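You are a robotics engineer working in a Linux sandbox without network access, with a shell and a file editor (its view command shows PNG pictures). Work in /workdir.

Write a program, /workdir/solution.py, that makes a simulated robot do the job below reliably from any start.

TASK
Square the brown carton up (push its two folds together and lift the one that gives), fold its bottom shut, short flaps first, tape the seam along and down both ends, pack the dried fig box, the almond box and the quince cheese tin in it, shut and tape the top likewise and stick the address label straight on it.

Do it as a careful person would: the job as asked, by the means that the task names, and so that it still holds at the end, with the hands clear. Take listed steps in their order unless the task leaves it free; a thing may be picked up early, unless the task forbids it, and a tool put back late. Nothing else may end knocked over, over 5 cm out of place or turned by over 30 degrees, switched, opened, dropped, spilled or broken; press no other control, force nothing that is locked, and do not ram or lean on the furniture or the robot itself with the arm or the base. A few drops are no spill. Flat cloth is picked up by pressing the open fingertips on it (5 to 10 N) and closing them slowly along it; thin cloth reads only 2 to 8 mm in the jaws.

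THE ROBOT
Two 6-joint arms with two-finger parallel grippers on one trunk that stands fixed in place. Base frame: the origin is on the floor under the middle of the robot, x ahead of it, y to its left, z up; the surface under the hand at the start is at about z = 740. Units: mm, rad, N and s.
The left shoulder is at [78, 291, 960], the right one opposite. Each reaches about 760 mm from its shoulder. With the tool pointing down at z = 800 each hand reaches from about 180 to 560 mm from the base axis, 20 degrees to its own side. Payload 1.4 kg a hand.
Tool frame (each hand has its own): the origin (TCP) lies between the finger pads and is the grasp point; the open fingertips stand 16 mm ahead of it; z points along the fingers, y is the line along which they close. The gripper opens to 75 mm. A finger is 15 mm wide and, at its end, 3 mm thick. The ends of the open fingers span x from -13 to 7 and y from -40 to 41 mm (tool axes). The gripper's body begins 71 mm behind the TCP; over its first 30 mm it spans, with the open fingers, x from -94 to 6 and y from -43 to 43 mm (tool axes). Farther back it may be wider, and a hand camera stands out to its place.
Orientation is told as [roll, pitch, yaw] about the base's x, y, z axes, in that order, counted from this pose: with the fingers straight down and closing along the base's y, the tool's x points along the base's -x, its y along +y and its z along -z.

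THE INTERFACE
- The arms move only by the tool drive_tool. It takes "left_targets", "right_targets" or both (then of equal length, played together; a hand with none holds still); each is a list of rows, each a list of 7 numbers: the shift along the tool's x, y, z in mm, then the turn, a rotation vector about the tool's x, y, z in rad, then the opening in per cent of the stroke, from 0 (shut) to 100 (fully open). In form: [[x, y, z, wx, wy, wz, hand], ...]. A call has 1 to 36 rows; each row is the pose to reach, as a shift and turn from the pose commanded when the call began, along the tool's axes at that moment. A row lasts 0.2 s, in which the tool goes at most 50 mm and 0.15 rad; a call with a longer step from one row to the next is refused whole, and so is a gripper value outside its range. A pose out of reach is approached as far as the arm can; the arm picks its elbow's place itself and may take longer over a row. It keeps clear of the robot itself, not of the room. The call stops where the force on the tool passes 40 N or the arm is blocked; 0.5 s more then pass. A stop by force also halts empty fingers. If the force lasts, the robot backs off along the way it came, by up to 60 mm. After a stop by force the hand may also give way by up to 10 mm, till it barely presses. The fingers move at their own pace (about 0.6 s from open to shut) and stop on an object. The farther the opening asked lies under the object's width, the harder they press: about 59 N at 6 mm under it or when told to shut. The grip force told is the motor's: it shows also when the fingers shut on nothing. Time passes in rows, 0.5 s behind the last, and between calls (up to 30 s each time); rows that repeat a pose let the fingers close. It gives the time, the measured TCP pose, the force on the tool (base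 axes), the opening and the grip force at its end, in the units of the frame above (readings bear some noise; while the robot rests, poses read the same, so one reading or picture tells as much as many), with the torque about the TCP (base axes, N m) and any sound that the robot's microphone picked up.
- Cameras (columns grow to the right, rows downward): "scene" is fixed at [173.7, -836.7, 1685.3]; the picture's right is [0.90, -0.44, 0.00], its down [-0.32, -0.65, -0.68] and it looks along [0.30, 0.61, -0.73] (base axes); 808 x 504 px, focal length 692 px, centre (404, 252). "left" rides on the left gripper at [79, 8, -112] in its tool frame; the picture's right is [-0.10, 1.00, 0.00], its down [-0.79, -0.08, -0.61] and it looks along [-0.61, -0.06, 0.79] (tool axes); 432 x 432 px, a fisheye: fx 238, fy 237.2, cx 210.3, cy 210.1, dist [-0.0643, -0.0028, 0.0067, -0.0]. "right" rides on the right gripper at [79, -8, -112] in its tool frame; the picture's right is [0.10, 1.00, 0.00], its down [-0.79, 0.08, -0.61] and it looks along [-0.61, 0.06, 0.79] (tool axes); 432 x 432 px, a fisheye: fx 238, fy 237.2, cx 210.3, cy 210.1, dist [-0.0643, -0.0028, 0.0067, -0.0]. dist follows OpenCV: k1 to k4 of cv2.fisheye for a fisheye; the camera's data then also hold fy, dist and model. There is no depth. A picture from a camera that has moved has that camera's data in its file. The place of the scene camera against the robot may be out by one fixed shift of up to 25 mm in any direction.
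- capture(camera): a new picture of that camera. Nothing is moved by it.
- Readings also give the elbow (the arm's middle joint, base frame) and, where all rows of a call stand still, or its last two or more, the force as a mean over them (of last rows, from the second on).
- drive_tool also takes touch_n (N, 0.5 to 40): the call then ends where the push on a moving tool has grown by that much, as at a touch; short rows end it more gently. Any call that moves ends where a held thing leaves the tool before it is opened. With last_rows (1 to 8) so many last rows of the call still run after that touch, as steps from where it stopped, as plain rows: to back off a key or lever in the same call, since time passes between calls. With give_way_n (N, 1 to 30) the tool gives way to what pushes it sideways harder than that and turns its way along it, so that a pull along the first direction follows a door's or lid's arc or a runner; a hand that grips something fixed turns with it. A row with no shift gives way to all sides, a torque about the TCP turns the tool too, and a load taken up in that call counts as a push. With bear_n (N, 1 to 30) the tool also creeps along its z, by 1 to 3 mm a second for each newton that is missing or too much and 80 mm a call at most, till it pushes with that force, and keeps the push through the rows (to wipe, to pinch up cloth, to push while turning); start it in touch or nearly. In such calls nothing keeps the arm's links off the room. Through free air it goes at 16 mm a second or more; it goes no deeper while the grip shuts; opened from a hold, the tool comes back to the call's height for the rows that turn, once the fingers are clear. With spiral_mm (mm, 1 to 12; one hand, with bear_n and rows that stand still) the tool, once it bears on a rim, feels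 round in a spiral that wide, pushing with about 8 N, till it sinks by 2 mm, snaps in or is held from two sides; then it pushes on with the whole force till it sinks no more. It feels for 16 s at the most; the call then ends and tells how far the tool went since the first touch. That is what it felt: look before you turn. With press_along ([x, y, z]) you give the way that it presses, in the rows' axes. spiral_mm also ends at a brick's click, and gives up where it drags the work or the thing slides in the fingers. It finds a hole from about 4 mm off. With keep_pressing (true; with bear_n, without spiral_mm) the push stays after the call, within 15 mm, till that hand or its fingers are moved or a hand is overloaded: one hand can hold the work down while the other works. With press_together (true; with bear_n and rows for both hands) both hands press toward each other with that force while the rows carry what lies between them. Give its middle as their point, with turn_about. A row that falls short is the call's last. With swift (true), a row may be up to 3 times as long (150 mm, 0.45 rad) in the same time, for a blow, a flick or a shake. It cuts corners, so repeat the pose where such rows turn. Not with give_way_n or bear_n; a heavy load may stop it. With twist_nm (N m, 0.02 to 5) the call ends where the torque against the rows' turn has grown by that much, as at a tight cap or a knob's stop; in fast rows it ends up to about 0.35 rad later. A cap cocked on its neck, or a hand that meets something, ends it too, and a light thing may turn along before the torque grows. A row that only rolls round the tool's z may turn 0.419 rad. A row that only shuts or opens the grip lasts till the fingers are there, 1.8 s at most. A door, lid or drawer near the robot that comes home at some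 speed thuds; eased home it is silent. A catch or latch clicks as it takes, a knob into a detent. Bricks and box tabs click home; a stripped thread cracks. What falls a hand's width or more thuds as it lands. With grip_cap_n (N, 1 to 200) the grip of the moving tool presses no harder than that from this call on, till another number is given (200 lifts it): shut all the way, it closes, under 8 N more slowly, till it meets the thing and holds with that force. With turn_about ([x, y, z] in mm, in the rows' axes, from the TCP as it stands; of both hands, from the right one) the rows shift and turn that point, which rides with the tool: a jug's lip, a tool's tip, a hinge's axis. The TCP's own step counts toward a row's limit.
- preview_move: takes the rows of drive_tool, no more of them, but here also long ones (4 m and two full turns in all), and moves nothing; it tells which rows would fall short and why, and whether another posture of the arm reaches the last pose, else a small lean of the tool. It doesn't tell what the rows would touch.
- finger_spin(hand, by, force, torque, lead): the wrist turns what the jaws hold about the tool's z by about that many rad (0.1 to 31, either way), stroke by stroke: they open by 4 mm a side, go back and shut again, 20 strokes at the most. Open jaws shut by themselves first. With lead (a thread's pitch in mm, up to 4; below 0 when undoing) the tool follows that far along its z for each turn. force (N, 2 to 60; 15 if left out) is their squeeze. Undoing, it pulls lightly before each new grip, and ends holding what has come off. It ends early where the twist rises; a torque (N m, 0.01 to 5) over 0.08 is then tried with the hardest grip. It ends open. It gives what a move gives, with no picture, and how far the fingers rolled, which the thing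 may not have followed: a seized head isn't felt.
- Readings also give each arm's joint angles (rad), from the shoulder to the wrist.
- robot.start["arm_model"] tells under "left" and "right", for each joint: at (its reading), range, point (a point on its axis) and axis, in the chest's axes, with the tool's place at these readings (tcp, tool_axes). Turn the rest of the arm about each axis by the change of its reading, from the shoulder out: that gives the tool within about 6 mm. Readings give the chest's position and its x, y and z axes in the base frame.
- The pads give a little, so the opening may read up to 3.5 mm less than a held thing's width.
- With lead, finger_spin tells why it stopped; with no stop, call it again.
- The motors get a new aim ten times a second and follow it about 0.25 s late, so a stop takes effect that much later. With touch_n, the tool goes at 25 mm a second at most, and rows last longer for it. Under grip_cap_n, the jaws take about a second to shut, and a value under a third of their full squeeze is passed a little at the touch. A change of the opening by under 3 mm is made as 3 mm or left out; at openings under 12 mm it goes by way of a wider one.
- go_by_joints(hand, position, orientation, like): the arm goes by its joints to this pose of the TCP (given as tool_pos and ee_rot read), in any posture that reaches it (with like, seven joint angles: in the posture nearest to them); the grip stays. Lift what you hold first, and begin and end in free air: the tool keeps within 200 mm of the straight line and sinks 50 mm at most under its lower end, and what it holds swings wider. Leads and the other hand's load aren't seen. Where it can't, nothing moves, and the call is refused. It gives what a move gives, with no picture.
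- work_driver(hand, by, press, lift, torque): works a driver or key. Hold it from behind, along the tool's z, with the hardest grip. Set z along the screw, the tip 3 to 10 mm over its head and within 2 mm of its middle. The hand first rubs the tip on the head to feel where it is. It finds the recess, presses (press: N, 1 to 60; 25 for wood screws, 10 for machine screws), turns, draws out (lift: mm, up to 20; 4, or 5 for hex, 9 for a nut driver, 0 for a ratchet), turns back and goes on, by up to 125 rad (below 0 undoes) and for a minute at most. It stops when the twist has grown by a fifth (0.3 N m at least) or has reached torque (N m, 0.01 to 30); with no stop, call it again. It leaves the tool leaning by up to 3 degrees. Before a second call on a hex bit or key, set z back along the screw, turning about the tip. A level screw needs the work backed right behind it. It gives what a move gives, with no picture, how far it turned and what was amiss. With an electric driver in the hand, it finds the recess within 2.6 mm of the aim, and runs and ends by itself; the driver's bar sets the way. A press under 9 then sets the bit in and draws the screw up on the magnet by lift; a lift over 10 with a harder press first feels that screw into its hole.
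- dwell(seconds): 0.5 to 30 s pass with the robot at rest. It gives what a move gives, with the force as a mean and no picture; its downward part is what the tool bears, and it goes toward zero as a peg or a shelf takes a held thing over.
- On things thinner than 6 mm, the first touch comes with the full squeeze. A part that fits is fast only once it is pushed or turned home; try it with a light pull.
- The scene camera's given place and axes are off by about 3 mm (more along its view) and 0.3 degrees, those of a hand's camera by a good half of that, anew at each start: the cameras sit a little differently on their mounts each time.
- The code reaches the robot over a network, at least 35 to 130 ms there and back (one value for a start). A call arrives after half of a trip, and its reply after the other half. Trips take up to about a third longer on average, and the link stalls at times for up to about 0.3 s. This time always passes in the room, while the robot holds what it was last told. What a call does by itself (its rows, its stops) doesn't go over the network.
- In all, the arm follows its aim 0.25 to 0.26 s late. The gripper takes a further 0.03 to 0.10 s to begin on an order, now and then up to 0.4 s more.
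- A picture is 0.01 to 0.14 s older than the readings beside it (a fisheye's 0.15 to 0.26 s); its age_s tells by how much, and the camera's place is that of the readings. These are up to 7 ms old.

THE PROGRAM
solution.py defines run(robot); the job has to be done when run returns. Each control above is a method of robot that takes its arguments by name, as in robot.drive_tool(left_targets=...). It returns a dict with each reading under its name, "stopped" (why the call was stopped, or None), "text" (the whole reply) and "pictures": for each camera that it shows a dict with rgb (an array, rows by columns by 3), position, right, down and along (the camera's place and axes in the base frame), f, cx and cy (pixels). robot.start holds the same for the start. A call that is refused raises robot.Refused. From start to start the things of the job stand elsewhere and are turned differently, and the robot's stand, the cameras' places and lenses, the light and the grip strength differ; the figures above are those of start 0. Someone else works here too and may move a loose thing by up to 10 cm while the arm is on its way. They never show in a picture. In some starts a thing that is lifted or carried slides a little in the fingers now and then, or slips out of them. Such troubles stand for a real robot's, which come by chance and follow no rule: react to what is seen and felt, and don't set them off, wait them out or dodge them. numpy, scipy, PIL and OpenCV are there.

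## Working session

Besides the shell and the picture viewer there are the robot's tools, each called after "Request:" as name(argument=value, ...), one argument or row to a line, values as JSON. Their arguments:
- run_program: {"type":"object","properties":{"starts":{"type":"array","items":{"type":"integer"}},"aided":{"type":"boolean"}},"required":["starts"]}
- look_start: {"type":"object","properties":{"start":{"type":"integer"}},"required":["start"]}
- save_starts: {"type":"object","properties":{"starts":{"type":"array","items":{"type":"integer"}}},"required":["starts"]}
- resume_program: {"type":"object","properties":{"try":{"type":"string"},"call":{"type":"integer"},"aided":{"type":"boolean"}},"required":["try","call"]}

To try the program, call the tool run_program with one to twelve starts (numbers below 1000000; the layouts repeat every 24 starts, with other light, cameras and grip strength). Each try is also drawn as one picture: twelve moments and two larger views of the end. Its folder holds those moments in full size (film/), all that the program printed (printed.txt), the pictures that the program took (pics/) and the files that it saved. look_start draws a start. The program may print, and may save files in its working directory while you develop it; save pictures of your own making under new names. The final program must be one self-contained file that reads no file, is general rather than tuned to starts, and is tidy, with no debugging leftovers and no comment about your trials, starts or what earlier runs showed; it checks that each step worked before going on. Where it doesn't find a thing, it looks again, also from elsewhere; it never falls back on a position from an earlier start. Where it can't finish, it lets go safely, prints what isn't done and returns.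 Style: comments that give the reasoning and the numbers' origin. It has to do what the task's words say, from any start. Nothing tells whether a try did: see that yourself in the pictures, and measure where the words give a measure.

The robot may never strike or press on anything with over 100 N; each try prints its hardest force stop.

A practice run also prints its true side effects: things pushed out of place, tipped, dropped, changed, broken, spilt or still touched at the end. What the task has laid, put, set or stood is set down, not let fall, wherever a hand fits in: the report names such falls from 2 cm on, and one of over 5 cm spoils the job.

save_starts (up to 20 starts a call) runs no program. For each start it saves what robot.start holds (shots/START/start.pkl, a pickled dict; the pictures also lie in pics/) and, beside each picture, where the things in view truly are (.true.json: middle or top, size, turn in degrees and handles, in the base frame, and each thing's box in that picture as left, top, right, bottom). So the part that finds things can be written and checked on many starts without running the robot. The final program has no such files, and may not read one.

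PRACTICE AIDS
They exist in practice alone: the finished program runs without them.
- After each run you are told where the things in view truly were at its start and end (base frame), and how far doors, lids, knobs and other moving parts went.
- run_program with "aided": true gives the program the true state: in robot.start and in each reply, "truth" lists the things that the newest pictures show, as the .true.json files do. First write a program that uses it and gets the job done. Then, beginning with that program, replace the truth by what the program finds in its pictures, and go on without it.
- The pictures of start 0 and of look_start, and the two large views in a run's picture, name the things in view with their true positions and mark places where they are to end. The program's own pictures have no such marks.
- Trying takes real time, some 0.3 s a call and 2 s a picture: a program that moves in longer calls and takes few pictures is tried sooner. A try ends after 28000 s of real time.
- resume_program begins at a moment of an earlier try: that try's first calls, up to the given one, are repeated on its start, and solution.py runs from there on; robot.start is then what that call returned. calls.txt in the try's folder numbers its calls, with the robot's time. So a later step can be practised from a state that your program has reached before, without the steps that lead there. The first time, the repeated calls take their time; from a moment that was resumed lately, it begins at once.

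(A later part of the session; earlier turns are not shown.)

```bash
cd /workdir && cat src/a_math.py src/b_rig.py
```

```text
import re
from functools import wraps
from itertools import product

import cv2
import numpy as np
from scipy import ndimage
from scipy.optimize import least_squares
from scipy.spatial.transform import Rotation

# ---------------------------------------------------------------- geometry (mm, rad, N; base frame)

X, Y, Z = np.eye(3)
NOTHING = np.zeros(3)
DEG = np.pi / 180
TABLE = 740.0
DOWN = np.diag([-1.0, 1.0, -1.0])       # tool axes with the fingers straight down
HANDS = ('left', 'right')
SIDE = {'left': 1, 'right': -1}
OTHER = {'left': 'right', 'right': 'left'}


class GiveUp(Exception):
    """A step that cannot be done; the text says which."""


class Retry(GiveUp):
    """A step that went wrong, or whose thing was moved, and that may work when begun again."""


def vec(*a):
    return np.array(a, float)


def norm(v):
    return float(np.linalg.norm(v))


def unit(v):
    return np.asarray(v, float) / np.linalg.norm(v)


def wrap(a, period=2 * np.pi):
    return (a + period / 2) % period - period / 2


def rot(v):
    return cv2.Rodrigues(np.asarray(v, float).reshape(3))[0]


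def rotvec(R):
    return Rotation.from_matrix(R).as_rotvec()


def about(axis, angle):
    """Turn about base axis 0, 1 or 2; an array of angles gives an array of matrices."""
    angle = np.asarray(angle, float)
    R = np.zeros(angle.shape + (3, 3))
    i, j = (axis + 1) % 3, (axis + 2) % 3
    R[..., axis, axis] = 1
    R[..., i, i] = R[..., j, j] = np.cos(angle)
    R[..., j, i] = np.sin(angle)
    R[..., i, j] = -np.sin(angle)
    return R


def Rx(a):
    return about(0, a)


def Ry(a):
    return about(1, a)


def Rz(a):
    return about(2, a)


def heading(v):
    return float(np.arctan2(v[1], v[0]))


def level(a):
    return vec(np.cos(a), np.sin(a), 0)


def axes(z, x):
    """Tool axes with the fingers along z and the camera's side as near to x as can be."""
    z = unit(z)
    x = unit(x - z * np.dot(x, z))
    return np.column_stack([x, np.cross(z, x), z])


# ---------------------------------------------------------------- the arms

# Link lengths and joint ranges, reduced from robot.start["arm_model"]; the right arm mirrors the left.
SHOULDER, UPPER, FORE, FORE_TILT, WRIST = 20.0, 264.0, 252.4, 0.2395, 74.0
WRIST_TO_TCP = vec(44.2, 0, 166)
RANGE = np.array([[-2.583, 3.019], [-1.535, 2.059], [0.035, 3.054], [-1.535, 1.535], [0.035, 3.106], [-2.059, 2.059]])


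def mount(hand):
    return vec(60, 300 * SIDE[hand], 960)


def chain(hand, q):
    """TCP, tool axes, and a point on each joint's axis with that axis. Takes one posture or many."""
    s, q = SIDE[hand], np.moveaxis(np.asarray(q, float), -1, 0)
    A = Rz(-s * q[0])
    B = A @ Ry(q[1] + q[2] + q[3])
    C = B @ Rx(-s * (q[4] - np.pi / 2))
    R = C @ Rz(-s * q[5])
    shoulder = mount(hand) + A[..., 0] * SHOULDER
    elbow = shoulder + (A @ Ry(q[1]))[..., 2] * UPPER
    fore = elbow + (A @ Ry(q[1] + q[2] - FORE_TILT))[..., 2] * FORE
    wrist = fore + B[..., 2] * WRIST
    points = np.stack([0 * wrist + mount(hand), shoulder, elbow, fore, wrist, wrist], -2)
    turns = np.stack([-s * A[..., 2], A[..., 1], A[..., 1], A[..., 1], -s * B[..., 0], -s * C[..., 2]], -2)
    return wrist + R @ WRIST_TO_TCP, R, points, turns


def fk(hand, q):
    return chain(hand, q)[:2]


def ik(hand, p, R):
    """Elbow-up posture for one pose or many, and how far (rad) it keeps from the joints' ends and a straight arm."""
    s = SIDE[hand]
    w = p - R @ WRIST_TO_TCP - mount(hand)
    swing = np.arctan2(w[..., 1], w[..., 0])
    z = np.einsum('...ji,...j->...i', Rz(swing), R[..., 2])
    aside = np.arcsin(np.clip(-z[..., 1], -1, 1))
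    pitch = np.arctan2(z[..., 0], z[..., 2])
    pitch = np.where(pitch < -np.pi / 2, pitch + 2 * np.pi, pitch)
    out = np.hypot(w[..., 0], w[..., 1]) - SHOULDER - WRIST * np.sin(pitch)
    up = w[..., 2] - WRIST * np.cos(pitch)
    far = np.hypot(out, up)
    bend = np.arccos(np.clip((far ** 2 - UPPER ** 2 - FORE ** 2) / (2 * UPPER * FORE), -1, 1))
    q2 = np.arctan2(out, up) - np.arctan2(FORE * np.sin(bend), UPPER + FORE * np.cos(bend))
    q3 = bend + FORE_TILT
    M = np.swapaxes(Rz(swing) @ Ry(pitch) @ Rx(aside), -1, -2) @ R
    q = np.stack([-s * swing, q2, q3, pitch - q2 - q3, np.pi / 2 - s * aside,
                  -s * np.arctan2(M[..., 1, 0], M[..., 0, 0])], -1)
    margin = np.minimum(q - RANGE[:, 0], RANGE[:, 1] - q).min(-1)
    margin = np.minimum(margin, 1.4 - np.abs(aside))        # the wrist is singular at a quarter turn aside
    return q, np.minimum(margin, bend - 0.25 - np.maximum(far - UPPER - FORE, 0) / 100)


def joint_torque(hand, q, force, point):
    """N m at each joint that make the tool push with this force at this point (tool frame)."""
    p, R, points, turns = chain(hand, q)
    return np.einsum('...ij,...j->...i', np.cross(turns, (p + R @ point)[..., None, :] - points), force) / 1000


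# ---------------------------------------------------------------- what could collide

def finger_balls():
    """One finger as balls (x, y from its inner face, z, radius): a fin that widens toward the tool's -x."""
    balls = []
    for z, back, r in ((13.5, -10, 2.2), (8, -15, 2.8), (0, -22, 4), (-10, -31, 5.2), (-21, -43, 6.5),
                       (-33, -62, 8.5), (-44, -85, 9), (-58, -96, 12)):
        count = int(np.clip((6 - back) / (2.4 * r), 2, 4))
        balls += [(x, r, z, r) for x in np.linspace(back + r, 6 - r, count)]
    return np.array(balls)


FINGER = finger_balls()
PALM = np.array([(x, y, -72, 13) for x in (-82, -57, -32, -7) for y in (-30, 0, 30)]      # slide plate
                + [(-44, 0, z, 32) for z in (-105, -130, -160)] + [(-82, 0, -92, 14)]     # motor
                + [(x, 0, -117, 8) for x in (0, 20, 40, 60)] + [(87, 0, -121, 20)])       # camera on its rod


def arm_balls(hand, q, gap, held=None):
    """Centres (..., n, 3) and radii of balls that cover the arm, fingers first; held adds balls in the tool frame."""
    p, R, points, turns = chain(hand, q)
    fingers = FINGER + vec(0, gap / 2, 0, 0)
    tool = np.vstack([fingers, fingers * vec(1, -1, 1, 1), PALM] + ([] if held is None else [held]))
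    shoulder, elbow, fore, wrist = (points[..., i, :] for i in range(1, 5))
    knee = elbow + np.cross((fore - elbow) / FORE, turns[..., 1, :]) * 55      # the forearm is cranked at the elbow
    motor = -SIDE[hand] * turns[..., 4, :]
    links = ([(shoulder + (elbow - shoulder) * t, 45) for t in (0, 0.25, 0.5, 0.75, 1)]
             + [(knee + (fore - knee) * t, 40) for t in (0.1, 0.3, 0.5, 0.7, 0.85, 1)]
             + [((fore + wrist) / 2, 36), (wrist - motor * 55, 38)])
    centres = np.concatenate([p[..., None, :] + np.einsum('...ij,kj->...ki', R, tool[:, :3]),
                              np.stack([c for c, _ in links], -2)], -2)
    return centres, np.r_[tool[:, 3], [r for _, r in links]]


class Box:
    """A block in the room: its middle, its axes as columns, and its full size."""

    def __init__(self, centre, R, size):
        self.centre, self.R, self.half = np.asarray(centre, float), R, np.asarray(size, float) / 2

    def distance(self, points):
        d = np.abs((points - self.centre) @ self.R) - self.half
        return np.linalg.norm(np.maximum(d, 0), axis=-1) + np.minimum(d.max(-1), 0)

    def corners(self):
        signs = np.array([(i, j, k) for i in (-1, 1) for j in (-1, 1) for k in (-1, 1)])
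        return self.centre + signs * self.half @ self.R.T


class Balls:
    """The room that an arm takes up, as an obstacle."""

    def __init__(self, centres, radii):
        self.centres, self.radii = centres.reshape(-1, 3), np.broadcast_to(radii, centres.shape[:-1]).ravel()

    def distance(self, points):
        d2 = (points ** 2).sum(-1)[..., None] + (self.centres ** 2).sum(-1) - 2 * points @ self.centres.T
        return (np.sqrt(np.maximum(d2, 0)) - self.radii).min(-1)


def clear_of(balls, boxes):
    """Least gap between the balls of an arm (one posture or many) and the boxes."""
    centres, radii = balls
    return min([float((b.distance(centres) - radii).min()) for b in boxes], default=1e3)


def apart(a, b):
    """Least gap between two arms, posture by posture."""
    (ca, ra), (cb, rb) = a, b
    d2 = (ca ** 2).sum(-1)[..., :, None] + (cb ** 2).sum(-1)[..., None, :] - 2 * ca @ np.swapaxes(cb, -1, -2)
    return float((np.sqrt(np.maximum(d2, 0)) - ra[:, None] - rb).min())


# ---------------------------------------------------------------- moving the arms

# Measured by reversing each joint in free air: how far it stays behind its command, and its play behind the reading.
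DRAG = vec(0.28, 0.62, 0.52, 0.33, 0.48, 0.40) * DEG
PLAY = vec(0.18, 0.03, 0.03, 0.03, 0.06, 0.09) * DEG
STIFFNESS = vec(80, 80, 80, 10, 10, 10)      # N m/rad, from the give under known loads
TIP = vec(-1, 0, 16)                         # middle of the fingertips, tool frame
OPEN = 75.0
STAND = Box((-50, 0, 600), np.eye(3), (450, 1000, 600))     # the plate that carries the arms


def to(p=None, R=None, gap=None, push=None):
    """A waypoint: TCP, tool axes, opening (mm) and the force to press with; None keeps what was."""
    return [p, R, gap, push]


def tip_at(point, R, spot=TIP, gap=None, push=None):
    """The waypoint that puts a spot of the tool (or of what it holds) on a point."""
    return to(point - R @ spot, R, gap, push)


def backed(way, by, gap=None):
    """The waypoint this far back along the fingers."""
    return to(way[0] - by * way[1][:, 2], way[1], gap)


def camera_axes(data):
    return np.column_stack([data['right'], data['down'], data['along']])


class Arm:
    """What is known of one arm. All poses but `sent` are true ones, with the reading errors taken out."""

    def __init__(self, hand):
        self.hand = hand
        self.offset, self.shift, self.eye = np.zeros(6), np.zeros(3), np.zeros(6)     # joints, base, camera mount
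        self.fixing = None              # the camera's place and axes in the tool frame, as told
        self.wood = (0.3, 0.6, 85)      # the table's redness, yellowness and brightness in this hand's camera
        self.sense = np.zeros(6)        # the way each joint last moved, -1 to 1
        self.trim = np.zeros(6)         # what is left of the following error
        self.gap, self.push, self.spot = OPEN, np.zeros(3), TIP
        self.load = None                # weight (N) and its place in the tool frame
        self.holding = self.held = None     # a held thing's name, and balls that cover it
        self.width = None               # the opening on a held thing
        self.aim = self.sent = None
        self.unsure = False             # a stop has left the robot's command only roughly known

    def empty(self):
        self.load = self.holding = self.held = self.width = None
        self.spot = TIP

    def joints(self, p, R):
        return ik(self.hand, p - self.shift, R)[0]

    def pose(self, q):
        p, R = fk(self.hand, q)
        return p + self.shift, R

    def reach(self, p, R, push=None):
        """Margin (rad) to the joints' ends. They hold for the command, and so with the lead for a push."""
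        q, margin = ik(self.hand, p - self.shift, R)
        if np.min(margin) < -0.1:
            return -1.0
        q = q - self.offset
        if push is not None:
            q = q + joint_torque(self.hand, q, push, self.spot) / STIFFNESS
        return float(np.min(ik(self.hand, *fk(self.hand, q))[1]))

    def balls(self, q, gap=None):
        gap = self.gap if gap is None else gap
        centres, radii = arm_balls(self.hand, q, max(gap, self.width or 0), self.held)
        return centres + self.shift, radii

    def lead(self, q, sense, push):
        """How far the command has to lie beyond a true posture: reading error, friction, load and wanted push."""
        torque = joint_torque(self.hand, q, push, self.spot)
        if self.load is not None:
            torque = torque + joint_torque(self.hand, q, self.load[0] * Z, self.load[1])
        return (DRAG + PLAY) * sense + torque / STIFFNESS + self.trim - self.offset


class Rig:
    """Both arms, driven in true poses, and the things that free moves keep away from."""

    def __init__(self, robot):
        self.robot, self.reply = robot, robot.start
        self.carton, self.table, self.things = None, None, {}
        self.arm = {h: Arm(h) for h in HANDS}
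        self.rng = np.random.default_rng(0)
        for h in HANDS:
            self.arm[h].sent = self.arm[h].aim = p, R = self.read(h)
            self.arm[h].fixing = (self.reply['pictures'][h]['position'] - p) @ R, R.T @ camera_axes(self.reply['pictures'][h])

    def read(self, hand):
        roll, pitch, yaw = self.reply[hand + '_ee_rot']
        return vec(*self.reply[hand + '_tool_pos']), Rz(yaw) @ Ry(pitch) @ Rx(roll) @ DOWN

    def posture(self, hand):
        arm = self.arm[hand]
        return ik(hand, *self.read(hand))[0] + arm.offset - PLAY * arm.sense

    def at(self, hand):
        return self.arm[hand].pose(self.posture(hand))

    def point(self, hand, spot=TIP):
        p, R = self.at(hand)
        return p + R @ spot

    def opening(self, hand):
        return self.reply[hand + '_grip_width']

    def wait(self, seconds):
        self.reply = self.robot.dwell(seconds=seconds)

    def check_grip(self, hand, what):
        """The pads give, so a held thing reads up to 3.5 mm narrower than it is."""
        if not -min(6, 0.8 * self.arm[hand].width) < self.opening(hand) - self.arm[hand].width < 5:
            raise Retry(f'the {what} is not in the {hand} hand')

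    def grip(self, hand, gap, cap=200):
        self.reply = self.robot.drive_tool(**{hand + '_targets': [[0, 0, 0, 0, 0, 0, gap / OPEN * 100]]},
                                           grip_cap_n=cap)
        self.arm[hand].gap = gap

    def steps(self, ways, speed, turn):
        """Cuts the waypoints of one or both hands into rows that keep in step."""
        rows = {h: [] for h in ways}
        last = {h: [*self.arm[h].aim, self.arm[h].gap, self.arm[h].push] for h in ways}
        for i in range(max(map(len, ways.values()))):
            goal = {h: [old if new is None else new for new, old in zip(w[min(i, len(w) - 1)], last[h])]
                    for h, w in ways.items()}
            spin = {h: rotvec(last[h][1].T @ goal[h][1]) for h in ways}
            n = max(int(np.ceil(max(norm(goal[h][0] - last[h][0]) / speed, norm(spin[h]) / turn,
                                    norm(goal[h][3] - last[h][3]) / 2, 1) - 1e-6)) for h in ways)
            for h in ways:
                a, b = last[h], goal[h]
                rows[h] += [(a[0] + (b[0] - a[0]) * t, a[1] @ rot(spin[h] * t), b[2], a[3] + (b[3] - a[3]) * t)
                            for t in np.arange(1, n + 1) / n]
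            last = goal
        return rows

    def go(self, left=None, right=None, speed=25, turn=0.1, hold=0):
        """Straight moves through the waypoints; speed (mm) and turn (rad) are per row."""
        ways = {h: w for h, w in zip(HANDS, (left, right)) if w is not None}
        rows = self.steps(ways, speed, turn)
        self.play({h: r + r[-1:] * hold for h, r in rows.items()})

    def move(self, hand, *ways, **options):
        self.go(**{hand: list(ways)}, **options)

    def shift(self, hand, by, **options):
        self.move(hand, to(self.arm[hand].aim[0] + by), **options)

    def commands(self, rows):
        """Each row with the pose to send for it. Where the lead makes a step too long for a row, it is halved."""
        plan = {h: [] for h in rows}
        state = {h: (self.arm[h].joints(*self.arm[h].aim), self.arm[h].sense, ik(h, *self.arm[h].sent)[0])
                 for h in rows}
        for i in range(len(next(iter(rows.values())))):
            new, parts = {}, 1
            for h, (before, sense, sent) in state.items():
                q = self.arm[h].joints(*rows[h][i][:2])
                sense = np.clip(sense + (q - before) / (0.15 * DEG), -1, 1)
                new[h] = q, sense, q + self.arm[h].lead(q, sense, rows[h][i][3])
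                (p0, R0), (p1, R1) = fk(h, sent), fk(h, new[h][2])
                parts = max(parts, int(np.ceil(max(norm(p1 - p0) / 47, norm(rotvec(R0.T @ R1)) / 0.125))))
            for h in rows:
                plan[h] += [(*fk(h, q), new[h][1], rows[h][i]) for q in np.linspace(state[h][2], new[h][2], parts + 1)[1:]]
            state = new
        return plan

    def play(self, rows):
        """Sends the rows. A stop ends the step, but for the robot's notice that something has left an empty hand."""
        plan = self.commands(rows)
        while all(plan.values()):
            targets = {}
            for h in plan:
                p0, R0 = self.arm[h].sent
                targets[h] = np.array([[*R0.T @ (p - p0), *rotvec(R0.T @ R), row[2] / OPEN * 100]
                                       for p, R, _, row in plan[h][:36]])
            # A call ends before it has turned by 1.9 rad, where rotation vectors stop adding up well.
            turned = np.max([np.linalg.norm(t[:, 3:6], axis=1) for t in targets.values()], 0)
            count = int(np.argmax(np.r_[turned, 9] > 1.9))
            self.reply = self.robot.drive_tool(**{h + '_targets': t[:count].tolist() for h, t in targets.items()})
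            short = [str(text) for key, text in self.reply.items() if 'out of reach' in key]
            stopped = self.reply['stopped'] or ' '.join(short)
            row = re.search(r'row (\d+)', stopped)
            last = (min(int(row.group(1)), count) if row else count) - 1
            for h in plan:
                arm = self.arm[h]
                start = plan[h][last - 1][:2] if last else arm.sent
                p, R, arm.sense, row = plan[h][last]
                arm.sent, arm.aim, (arm.gap, arm.push) = (p, R), row[:2], row[2:]
                if stopped:
                    self.after_stop(h, start, 'measured one' in stopped)
                plan[h] = plan[h][min(last + 1, len(plan[h]) - 1) if stopped else count:]
            if 'left the tool' in stopped and not any(self.arm[h].width for h in plan):
                return self.play({h: [entry[3] for entry in plan[h]] for h in plan})
            if stopped:
                raise Retry(stopped)

    def after_stop(self, hand, start, reset):
        """A stop leaves the command on the row's line as far as the tool got, or puts it on the measured pose."""
        arm, (p, R) = self.arm[hand], self.read(hand)
        arm.unsure = True
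        if reset:
            arm.sent, arm.push = (p, R), np.zeros(3)
        else:
            line, spin = arm.sent[0] - start[0], rotvec(start[1].T @ arm.sent[1])
            got = ((p - start[0]) @ line + 9e4 * rotvec(start[1].T @ R) @ spin) / max(line @ line + 9e4 * spin @ spin, 1e-9)
            arm.sent = start[0] + line * got, start[1] @ rot(spin * np.clip(got, 0, 1))
        q = ik(hand, *arm.sent)[0]
        arm.aim = arm.pose(q - arm.lead(q + arm.offset, arm.sense, arm.push))

    def feel(self, hand):
        """The force with which the hand's spot presses, from how far the soft joints stay behind their aim."""
        arm, q = self.arm[hand], self.posture(hand)
        levers = np.array([joint_torque(hand, q, axis, arm.spot) for axis in (X, Y, Z)]).T / STIFFNESS[:, None]
        return arm.push + np.linalg.lstsq(levers, arm.joints(*arm.aim) - q, rcond=None)[0]

    def settle(self, hand):
        """In free air: takes out what is left of the following error."""
        arm = self.arm[hand]
        arm.trim = np.clip(arm.trim + arm.joints(*arm.aim) - self.posture(hand), -0.1, 0.1)
        self.move(hand, to(), hold=1)

    def anchor(self, hand):
        """In free air: sets the robot's command to a known pose, as all rows count from it."""
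        arm = self.arm[hand]
        self.reply = self.robot.go_by_joints(hand=hand, position=arm.sent[0].tolist(), like=self.reply[hand + '_joint angles'],
                                             orientation=Rotation.from_matrix(arm.sent[1] @ DOWN).as_euler('xyz').tolist())
        arm.unsure = False

    # -- free moves

    def room(self, without=()):
        """The boxes of the carton's boards and of all things on the table, but for the named ones."""
        without = [*without, *(arm.holding for arm in self.arm.values())]
        boxes = [box for name, box in self.things.items() if name not in without]
        return boxes + (self.carton.boxes(without) if self.carton else [])

    def clearance(self, hand, q, boxes, gap=None, other=True):
        """For each posture, the least gap to the table, the stand, the boxes and the other arm."""
        centres, radii = self.arm[hand].balls(q, gap)
        gaps = [centres[..., 2] - radii - TABLE] + [b.distance(centres) - radii for b in boxes]
        least = np.minimum(np.min(gaps, 0).min(-1), (STAND.distance(centres) - radii)[..., :-13].min(-1))
        if other:
            mate = self.arm[OTHER[hand]]
            c, r = mate.balls(mate.joints(*mate.aim))
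            d2 = (centres ** 2).sum(-1)[..., None] + (c ** 2).sum(-1) - 2 * centres @ c.T
            # The robot itself refuses rows that bring these balls within some 20 mm.
            least = np.minimum(least, (np.sqrt(np.maximum(d2, 0)) - r - radii[:, None]).min((-1, -2)) - 20)
        return least

    def judge(self, hand, ways, boxes, gap=None, other=True):
        """Least joint margin (rad) and least gap (mm) over a list of waypoints."""
        p, R = np.array([w[0] for w in ways]), np.array([w[1] for w in ways])
        arm = self.arm[hand]
        reach = arm.reach(p, R, np.array([NOTHING if w[3] is None else w[3] for w in ways]))
        if reach < 0:
            return reach, -1e3
        return reach, float(self.clearance(hand, arm.joints(p, R), boxes, gap, other).min())

    def choose(self, hand, options, plan, boxes, gap=None, room=8, other=True):
        """The option whose waypoints leave 0.15 rad at the joints and `room` mm around the arm, or come nearest.

        Each option begins with its cost, in shares of these margins; `plan` makes the waypoints of the rest.
        Returns the share that is reached, and the option.
        """
        best = -np.inf, -np.inf, None
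        for cost, *option in sorted(options, key=lambda o: o[0]):
            if 1 - cost <= best[0]:
                break
            reach, clear = self.judge(hand, plan(*option), boxes, gap, other)
            share = min(reach / 0.15, clear / room, 1)
            if share - cost > best[0]:
                best = share - cost, share, option
        return best[1:]

    def route(self, hand, goal, gap):
        """A path in joint space that keeps 20 mm off everything, or less close to its two ends."""
        arm, boxes = self.arm[hand], self.room()
        start = arm.joints(*arm.aim)
        ends = [(q, float(self.clearance(hand, q, boxes, gap))) for q in (start, goal)]
        reach = min(0.03, arm.reach(*arm.aim) - 1e-3, arm.reach(*arm.pose(goal)) - 1e-3)

        def free(a, b):
            q = np.linspace(a, b, int(np.abs(b - a).max() / 0.03) + 2)
            need = np.min([np.full(len(q), 20.0)] + [c - 1 + 15 * np.abs(q - e).max(1) for e, c in ends], 0)
            p, R = arm.pose(q)
            return (np.abs(arm.joints(p, R) - q).max() < 1e-3 and arm.reach(p, R) >= reach
                    and bool((self.clearance(hand, q, boxes, gap) >= need).all()))

        if free(start, goal):
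            return [start, goal]
        # Two trees grow toward each other (RRT-connect); the path is then cut short.
        trees = [[(start, None)], [(goal, None)]]
        low, high = np.minimum(start, goal) - 0.7, np.maximum(start, goal) + 0.7
        for attempt in range(2500):
            mine, theirs = trees[attempt % 2], trees[1 - attempt % 2]
            wish = self.rng.uniform(np.maximum(low, RANGE[:, 0]), np.minimum(high, RANGE[:, 1]))
            near = min(mine, key=lambda node: norm(node[0] - wish))
            new = near[0] + (wish - near[0]) * min(1, self.rng.uniform(0.08, 0.6) / norm(wish - near[0]))
            if not free(near[0], new):
                continue
            mine.append((new, near))
            meet = min(theirs, key=lambda node: norm(node[0] - new))
            if free(new, meet[0]):
                break
        else:
            raise GiveUp(f'the {hand} arm finds no free way')
        halves = []
        for node in ((mine[-1], meet) if attempt % 2 == 0 else (meet, mine[-1])):
            halves.append([])
            while node:
                halves[-1].append(node[0])
                node = node[1]
        path = halves[0][::-1] + halves[1]
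        for _ in range(40):
            i, j = sorted(self.rng.integers(0, len(path) - 1, 2))
            a, b = (path[k] + (path[k + 1] - path[k]) * self.rng.random() for k in (i, j))
            if i < j and free(a, b):
                path = path[:i + 1] + [a, b] + path[j + 1:]
        return path

    def travel(self, hand, way, pace=1.0):
        """Takes one hand to a waypoint through free air."""
        arm = self.arm[hand]
        gap = arm.gap if way[2] is None else way[2]
        if arm.reach(way[0], way[1]) < 0.02:
            raise GiveUp(f'the {hand} arm cannot reach {np.round(way[0])}')
        if arm.unsure:
            self.anchor(hand)
        arm.trim = np.zeros(6)
        path = self.route(hand, arm.joints(way[0], way[1]), max(gap, arm.gap))
        fine = np.vstack([np.linspace(a, b, 40) for a, b in zip(path, path[1:])])
        p, R = arm.pose(fine)
        turn = np.linalg.norm(Rotation.from_matrix(np.swapaxes(R[:-1], 1, 2) @ R[1:]).as_rotvec(), axis=1)
        # Rows of 36 mm or 0.11 rad leave room for the lead under the call's limits; the ends are eased.
        cost = np.r_[0, np.cumsum(np.maximum(np.linalg.norm(np.diff(p, axis=0), axis=1) / 36, turn / 0.11))] / pace
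        share = np.r_[0.5, np.ones(max(int(np.ceil(cost[-1] - 1.1)), 0)), 0.6]
        marks = np.cumsum(share) / share.sum() * cost[-1]
        p, R = arm.pose(np.column_stack([np.interp(marks, cost, column) for column in fine.T]))
        self.play({hand: [(a, b, gap, NOTHING) for a, b in zip(p, R)]})

    def come(self, hand, way):
        """Travels to a waypoint and comes to rest exactly there."""
        self.travel(hand, way)
        self.settle(hand)

    def rest(self, *hands):
        """Takes the hands to their own sides, above all things and out of each other's way."""
        for hand in hands:
            place = vec(310, 330 * SIDE[hand], 985)
            if norm(self.arm[hand].aim[0] - place) > 30:
                self.travel(hand, to(place, DOWN, self.arm[hand].gap if self.arm[hand].width else OPEN))

    def back_off(self, hand):
        """After trouble: stops pressing, lets go of any flap, and takes the straight way out that has most room."""
        arm = self.arm[hand]
        if arm.width and self.opening(hand) < arm.width - 8:
            if arm.holding in self.things:        # it has slipped out, and is looked for under the hand first
                thing = self.things[arm.holding]
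                below = self.point(hand, arm.load[1])
                self.things[arm.holding] = thing.at(vec(*below[:2], thing.p[2]), thing.yaw)
            arm.empty()
        elif arm.width and not arm.holding:
            arm.empty()
            self.grip(hand, 35)
        arm.trim, (p, R) = np.zeros(6), self.at(hand)
        ways = [[to(p + unit(d) * far, R) for far in (15, 35, 60)]
                for d in [Z, -R[:, 2]] + [lift * Z + level(a) for lift in (0.3, 1.5) for a in np.arange(8) * np.pi / 4]]
        room = lambda way: sum(min(self.judge(hand, [w], self.room())[1], 30) for w in way)
        if self.clearance(hand, self.posture(hand), self.room()) < 15 or arm.push.any():
            self.move(hand, to(push=NOTHING), max(ways, key=room)[-1], speed=10)


def persistent(step):
    """Lets a step begin again when it meets trouble. Each step starts from what was last seen."""
    @wraps(step)
    def tries(rig, *args):
        for _ in range(5):
            try:
                return step(rig, *args)
            except Retry as trouble:
                last = trouble
                recover(rig)
        raise GiveUp(str(last))
    return tries


def recover(rig):
    for hand in HANDS * 2:
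        try:
            rig.back_off(hand)
        except Retry:
            pass              # a hand that is stopped again gets its second turn
```

```bash
cd /workdir && cat src/c_model.py src/d_eye.py
```

```text
# ---------------------------------------------------------------- the carton

# Measured in the pictures: length and width, the board, the flaps, and their creases' heights from the middle.
LONG, SHORT, BOARD, FLAP = 210.0, 150.0, 3.6, 75.0
CREASE = {'near': 55.5, 'left': 52.0, 'far': 55.5, 'right': 52.0}
WALLS = tuple(CREASE)
UP, LOW = 1, -1               # the two ends
SQUARE, FLAT = np.pi / 2, 2 * DEG
LID = 55.5 + BOARD / 2        # from the middle to the outside of the shut long flaps
RIM = 55.5 + FLAP             # from the middle to the edge of the open long flaps


class Carton:
    """Twelve boards. Its axes are the base's when it stands with its long side to the robot; p is its middle.

    skew is the angle at which the far wall has risen over the near one; flaps count inward from open.
    """

    def __init__(self, p, R, skew=SQUARE, flaps=None):
        self.p, self.R, self.skew = np.array(p, float), R, skew
        self.flaps = dict(flaps or {(e, w): 0.0 for e in (UP, LOW) for w in WALLS})

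    def but(self, **change):
        return Carton(**{**self.__dict__, **change})

    def moved(self, xy, yaw):
        """The same carton, standing elsewhere."""
        return self.but(p=vec(*xy, self.p[2]), R=Rz(yaw))

    @property
    def yaw(self):
        return heading(self.R[:, 1]) - np.pi / 2

    def levelled(self):
        """The same carton resting truly on the table, as it does whatever a picture makes it seem."""
        up = self.R[:, abs(self.R[2]).argmax()]
        c = self.but(R=rot(np.cross(up * np.sign(up[2]), Z)) @ self.R)
        return c.but(p=c.p + Z * (TABLE - min(box.corners()[:, 2].min() for box in c.boxes())))

    def place(self, x, y, z):
        return self.p + self.R @ vec(x, y, z)

    def wall(self, name):
        """Middle, direction along it (leftward or away), outward normal and length of a wall."""
        rise = vec(np.sin(self.skew), -np.cos(self.skew), 0)
        sign = 1 if name in ('far', 'left') else -1
        if name in ('near', 'far'):
            middle, along, out, length = rise * SHORT / 2, Y, X, LONG
        else:
            middle, along, out, length = Y * LONG / 2, rise, np.cross(Z, rise), SHORT
        return self.p + self.R @ (middle + out * BOARD / 2) * sign, self.R @ along, self.R @ out * sign, length

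    def on_flap(self, name, angle, radius, lift=0.0, end=UP):
        """A point at this radius from the crease, `lift` off the flap's outer face, with the flap at this angle."""
        middle, _, out, _ = self.wall(name)
        up, c, s = self.R[:, 2] * end, np.cos(angle), np.sin(angle)
        return middle + up * CREASE[name] + (up * c - out * s) * radius + (out * c + up * s) * (lift + BOARD / 2)

    def panels(self):
        """The boards as boxes: first axis away from the carton's middle, second along the wall."""
        boxes = {}
        for name in WALLS:
            middle, along, out, length = self.wall(name)
            boxes[name] = Box(middle, np.column_stack([self.R[:, 2], along, out]), (2 * CREASE[name], length, BOARD))
            for end in (UP, LOW):
                up, c, s = self.R[:, 2] * end, np.cos(self.flaps[end, name]), np.sin(self.flaps[end, name])
                R = np.column_stack([up * c - out * s, along, out * c + up * s])
                boxes[end, name] = Box(middle + up * CREASE[name] + R[:, 0] * FLAP / 2, R, (FLAP, length - 6, BOARD))
        return boxes

    def boxes(self, without=()):
        return [box for name, box in self.panels().items() if name not in without]

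    def bent(self, name, angle):
        return self.but(flaps={**self.flaps, (UP, name): angle})


def standing(xy, yaw, shut_below):
    """A square carton with its upper end open, on its shut bottom or on the edges of its open flaps."""
    flaps = {(e, w): SQUARE * (e == LOW and shut_below) for e in (UP, LOW) for w in WALLS}
    return Carton(vec(*xy, TABLE + (LID if shut_below else RIM)), Rz(yaw), SQUARE, flaps)


# ---------------------------------------------------------------- pictures

BINS = 12                     # directions that edges are sorted by


class Picture:
    """A hand camera's picture. p and R are the camera's true place and its axes (right, down, along)."""

    def __init__(self, data, arm, reading, balls):
        self.data, self.arm, self.hand, self.reading, self.known = data, arm, arm.hand, reading, {}
        self.p, self.R = p, R = self.place(arm.offset, arm.shift, arm.eye)
        light = cv2.GaussianBlur(data['rgb'].astype(np.float32), (0, 0), 0.8)
        red, green, blue = np.moveaxis(np.log(light + 6), -1, 0)
        self.tone = np.log(light.mean(2) + 12)
        self.redness, self.yellowness, self.bright = red - green, green - blue, light.max(2)
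        # What the arms hide, and the corners beyond the lens's circle, are left out.
        hidden = np.zeros(self.tone.shape, np.uint8)
        for centre, uv, radius in zip(balls[0] - p, self.project(balls[0]), balls[1]):
            if centre @ R[:, 2] > 0.35 * norm(centre) and norm(centre) > 1.5 * radius + 20:
                cv2.circle(hidden, tuple(uv.astype(int).tolist()), int(data['f'] * (1.3 * radius + 1.5) / norm(centre) + 1), 1, -1)
        v, u = np.indices(hidden.shape)
        self.free = ((cv2.morphologyEx(hidden, cv2.MORPH_CLOSE, np.ones((15, 15))) == 0)
                     & (np.hypot(u - data['cx'], v - data['cy']) < 232))
        self.free[:3] = self.free[-3:] = self.free[:, :3] = self.free[:, -3:] = False

    def place(self, offset, shift, eye):
        """The camera's pose if the joints, the arm's base and the camera's mount are out by this much."""
        p, R = fk(self.hand, self.reading + offset)
        return p + shift + R @ (self.arm.fixing[0] + eye[:3]), R @ rot(eye[3:]) @ self.arm.fixing[1]

    def bend(self, angle):
        return angle * np.polyval([*self.data['dist'][::-1], 1], angle * angle)

    def project(self, points):
        v, d = (points - self.p) @ self.R, self.data
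        aside = np.maximum(np.hypot(v[..., 0], v[..., 1]), 1e-6)
        scale = self.bend(np.arctan2(aside, v[..., 2])) / aside
        return v[..., :2] * scale[..., None] * (d['f'], d['fy']) + (d['cx'], d['cy'])

    def onto(self, uv, height):
        """Where the pixels' rays meet a level plane."""
        d, angles = self.data, np.linspace(0, 1.5, 300)
        xy = (uv - vec(d['cx'], d['cy'])) / (d['f'], d['fy'])
        aside = np.maximum(np.linalg.norm(xy, axis=-1, keepdims=True), 1e-9)
        angle = np.interp(aside, self.bend(angles), angles)
        rays = np.concatenate([xy / aside * np.sin(angle), np.cos(angle)], -1) @ self.R.T
        return self.p + rays * (height - self.p[2]) / np.minimum(rays[..., 2:], -0.05)

    def pixels(self, uv):
        return tuple(np.clip((uv[..., i] + 0.5).astype(int), 0, self.free.shape[1 - i] - 1) for i in (1, 0))

    def shows(self, points):
        return self.free[self.pixels(self.project(points))]

    def mask(self, colour):
        """The limits lie midway between the things' colours under many lights; the browns go by the table's own."""
        a, b = self.redness, self.yellowness
        red, yellow, bright = self.arm.wood
        gain = self.bright / bright
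        return self.free & {
            'brown': lambda: (a > 0.05) & (a < 0.62) & (b > 0.17),
            'wood': lambda: (a > 0.55 * red) & (b > 0.4 * yellow),
            'card': lambda: (a > 0.45 * red) & (a < red) & (b > 0.5 * yellow) & (b < 0.92 * yellow) & (gain > 1.35),
            'yellow': lambda: (a > 0.05) & (a < red + 0.04) & (b > 0.8 * yellow) & (gain > 1.85),
            'green': lambda: (a < -0.03) & (b > 0.3),
            'purple': lambda: (a > 0.15) & (b < -0.15),
            'red': lambda: (a > 0.62) & (b > -0.1) & (b < a - 0.2),
            'white': lambda: (a > -0.2) & (a < 0.55 * red) & (b > -0.2) & (b < 0.5 * yellow) & (gain > 1.15)}[colour]()

    def table_colour(self):
        """In a view of the table, the wood is the darker part of what is brown."""
        brown = self.mask('brown')
        low, high = np.percentile(self.bright[brown], (15, 45)) if brown.any() else (0, 0)
        wood = brown & (self.bright >= low) & (self.bright <= high)
        return [np.median(layer[wood]) for layer in (self.redness, self.yellowness, self.bright)] if wood.any() else self.arm.wood

    def blobs(self, colour):
        """Outlines of the patches of one colour, the largest first."""
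        mask = cv2.morphologyEx(self.mask(colour).astype(np.uint8), cv2.MORPH_CLOSE, np.ones((3, 3)))
        outlines = cv2.findContours(mask, cv2.RETR_EXTERNAL, cv2.CHAIN_APPROX_NONE)[0]
        return sorted((o for o in outlines if cv2.contourArea(o) > 60), key=cv2.contourArea, reverse=True)

    def edges(self, colour):
        """The edge points beside a colour, and for each direction and pixel the nearest of them."""
        if colour not in self.known:
            self.known[colour] = self.find_edges(colour)
        return self.known[colour]

    def find_edges(self, colour):
        layers = [self.tone] + [0.7 * cv2.GaussianBlur(c, (0, 0), 0.7) for c in (self.redness, 0.5 * self.yellowness)]
        slopes = np.array([[cv2.Sobel(c, cv2.CV_32F, i, 1 - i) / 8 for c in layers] for i in (1, 0)])
        du, dv = np.take_along_axis(slopes, np.hypot(*slopes).argmax(0)[None, None], 1)[:, 0]
        steep = np.hypot(du, dv)
        grain = max(float(np.median(steep[self.mask('brown') | (steep == steep.min())])), 0.005)
        ridge = cv2.Canny((du * 2e4).astype(np.int16), (dv * 2e4).astype(np.int16), 4e4 * grain, 7e4 * grain, L2gradient=True)
        if colour in ('brown', 'yellow'):
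            beside = cv2.dilate(self.mask(colour).astype(np.uint8), np.ones((5, 5)))
        else:                 # only the patches' outlines count, not the print on them
            beside = cv2.drawContours(np.zeros_like(ridge), self.blobs(colour), -1, 1, 4)
        v, u = np.nonzero((ridge > 0) & (beside > 0) & self.free)
        across = np.column_stack([du[v, u], dv[v, u]]) / steep[v, u, None]
        before, after = (ndimage.map_coordinates(steep, [v + s * across[:, 1], u + s * across[:, 0]], order=1) for s in (-1, 1))
        peak = np.clip((after - before) / np.maximum(4 * steep[v, u] - 2 * (before + after), 1e-6), -0.7, 0.7)
        spots = np.vstack([(-1e3, -1e3), np.column_stack([u, v]) + across * peak[:, None]])
        nearest = np.zeros((BINS,) + ridge.shape, np.int32)
        for k in range(BINS):
            members = np.nonzero(abs(wrap(np.arctan2(across[:, 1], across[:, 0]) - k * np.pi / BINS, np.pi)) < 0.33)[0]
            sheet = np.ones_like(ridge)
            sheet[v[members], u[members]] = 0
            labels = cv2.distanceTransformWithLabels(sheet, cv2.DIST_L2, 5, labelType=cv2.DIST_LABEL_PIXEL)[1]
            nearest[k] = np.r_[0, members + 1][labels]
        return spots, nearest

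    def misses(self, colour, uv, normal):
        """From each pixel to the nearest edge of its direction: the way across the edge, and the squared distance."""
        spots, nearest = self.edges(colour)
        bins = np.round(np.arctan2(normal[..., 1], normal[..., 0]) * BINS / np.pi).astype(int) % BINS
        way = spots[nearest[(bins, *self.pixels(uv))]] - uv
        across = way[..., 0] * normal[..., 0] + way[..., 1] * normal[..., 1]
        return across, 0.85 * across ** 2 + 0.15 * (way[..., 0] ** 2 + way[..., 1] ** 2)

    def trace(self, points, tangents):
        """Pixels of edge points, the edges' normals there, and weights that are less for foreshortened edges."""
        uv = self.project(points)
        step = self.project(points + 0.1 * tangents) - uv
        length = np.maximum(np.hypot(step[..., 0], step[..., 1]), 1e-9)
        return uv, step[..., ::-1] * (-1, 1) / length[..., None], np.minimum(length * 2, 1) * self.free[self.pixels(uv)]


def cast(origin, rays, boxes):
    """How far each ray goes till it meets a box, and that face's normal."""
    far, normal = np.full(len(rays), 1e4), np.zeros_like(rays)
    for box in boxes:
        o, d = (origin - box.centre) @ box.R, rays @ box.R + 1e-12
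        enter = -o / d - box.half / abs(d)
        t = enter.max(1)
        hit = np.nonzero((t < (-o / d + box.half / abs(d)).min(1)) & (t > 0) & (t < far))[0]
        far[hit], normal[hit] = t[hit], box.R.T[enter[hit].argmax(1)]
    return far, normal


def visible(picture, colour, points, tangents, solids):
    """Which edge points show: those on the outline, and on the carton also where faces meet or overlap."""
    seen = picture.shows(points)
    if not solids:
        return seen
    index = np.nonzero(seen)[0]
    sight = points[index] - picture.p
    aside = np.cross(sight, tangents[index])
    aside *= 0.5 / np.maximum(np.linalg.norm(aside, axis=1, keepdims=True), 1e-9)
    reach = np.linalg.norm(sight, axis=1)
    (a, face_a), (b, face_b) = (cast(picture.p, (sight + s * aside) / reach[:, None], solids) for s in (1, -1))
    edge = (abs((face_a * face_b).sum(1)) < 0.97) | (abs(a - b) > 5) if colour == 'brown' else abs(a - b) > 1e3
    seen[index] = edge & (abs(np.minimum(a, b) - reach) < 2) | (np.minimum(a, b) > 5e3)
    return seen


def box_shape(boxes):
    """A shape is its edge points, the steps between them, and the solids that hide some of them."""
    points, tangents = [], []
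    for box in boxes:
        for axis in np.nonzero(box.half > 5)[0]:
            count = int(box.half[axis] / 3.5)
            ends = box.half * np.roll([(0, 1, 1), (0, 1, -1), (0, -1, 1), (0, -1, -1)], axis, 1) @ box.R.T
            step = box.R[:, axis] * 2 * box.half[axis] / count
            points.append((box.centre + ends[:, None] + np.outer(np.arange(count) + (1 - count) / 2, step)).reshape(-1, 3))
            tangents.append(np.broadcast_to(step, (4 * count, 3)))
    return np.vstack(points), np.vstack(tangents), boxes


def sweep(picture, colour, shape, pivot, reach, turn, step, count=3):
    """The best few shifts on the table and turns about the pivot, of a grid that goes this far each way."""
    points, tangents, solids = shape
    seen = np.nonzero(visible(picture, colour, points, tangents, solids) | ~picture.shows(points) & (reach > 60))[0]
    seen = seen[::len(seen) // 90 + 1]
    points, tangents = points[seen] - pivot, tangents[seen]
    if len(seen) < 5:
        return [np.zeros(3)]
    line = np.arange(-(reach // step), reach // step + 1) * step
    shifts = np.array([(x, y, 0) for x in line for y in line])
    yaws = np.linspace(-turn, turn, 2 * int(turn * np.linalg.norm(points[:, :2], axis=1).mean() / step / 1.4) + 1)
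    blur = 0.6 * step * picture.data['f'] / norm(pivot - picture.p)
    scores = []
    for yaw in yaws * (len(yaws) > 1):
        uv, normal, weight = picture.trace(pivot + points @ Rz(yaw).T + shifts[:, None], tangents @ Rz(yaw).T)
        scores.append((weight * (np.exp(-picture.misses(colour, uv, normal)[1] / (2 * blur ** 2)) - 0.25)).sum(1))
    scores = np.reshape(scores, (len(yaws), len(line), len(line)))
    peaks = np.argwhere(scores == ndimage.maximum_filter(scores, 3))
    peaks = peaks[np.argsort(-scores[tuple(peaks.T)])[:count]]
    return [vec(line[i], line[j], yaws[k] * (len(yaws) > 1)) for k, i, j in peaks]


def refine(picture, colour, shape, x, spread, blur=4.0, tries=6):
    """Fits the numbers x of shape(x) to the picture's edges; spread is how far each may well be off.

    Returns them with their covariance, the length of edge that was matched, and its share of all that should show.
    """
    x, spread, rng = np.array(x, float), np.asarray(spread, float), np.random.default_rng(0)
    moved = np.zeros(len(x))
    for blurs, count in ((np.geomspace(blur, 0.9, 7), tries), ((1.2, 0.9, 0.7, 0.7), 1)):
        points, tangents, solids = shape(x + moved * spread)
        seen = visible(picture, colour, points, tangents, solids)
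        uv, normal, weight = picture.trace(points[seen], tangents[seen])
        slope = np.stack([picture.project(shape(x + (moved + e) * spread)[0][seen]) - uv
                          for e in np.eye(len(x)) * 0.01], -1) * 100
        pull = np.einsum('ni,nik->nk', normal, slope)
        # The boards' double edges can be mistaken for each other, so several nearby guesses are followed down.
        stiffness = np.maximum(np.sqrt((pull ** 2 * weight[:, None]).sum(0) / max(weight.sum(), 1)), 1e-9)
        steps = rng.normal(size=(count, len(x))) * np.minimum(0.6, blur / 2 / stiffness) * (np.arange(count) > 0)[:, None]
        for width in blurs:
            across, miss = picture.misses(colour, uv + np.einsum('nik,ck->cni', slope, steps), normal)
            match = weight * np.exp(-miss / (2 * width ** 2))
            trust = match / (8 * width ** 2)              # neighbouring points do not err independently
            normals = np.einsum('cn,nj,nk->cjk', trust, pull, pull, optimize=True) + np.eye(len(x))
            steps = steps + np.linalg.solve(normals, ((trust * across) @ pull - moved - steps)[..., None])[..., 0]
        best = np.argmax(match.sum(1) / 8 - ((moved + steps) ** 2).sum(1) / 2)
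        moved = moved + steps[best]
    matched = float(weight @ (miss[best] < 1.5))
    return Fit(x + moved * spread, np.linalg.inv(normals[best]) * np.outer(spread, spread), matched,
               matched / max(weight.sum(), 1))


class Fit:
    def __init__(self, x, covariance, matched, share):
        self.x, self.covariance, self.matched, self.share = x, covariance, matched, share
        self.score = matched * (1 - 0.3 / max(share, 1e-3))      # three edge points in ten match by chance
```

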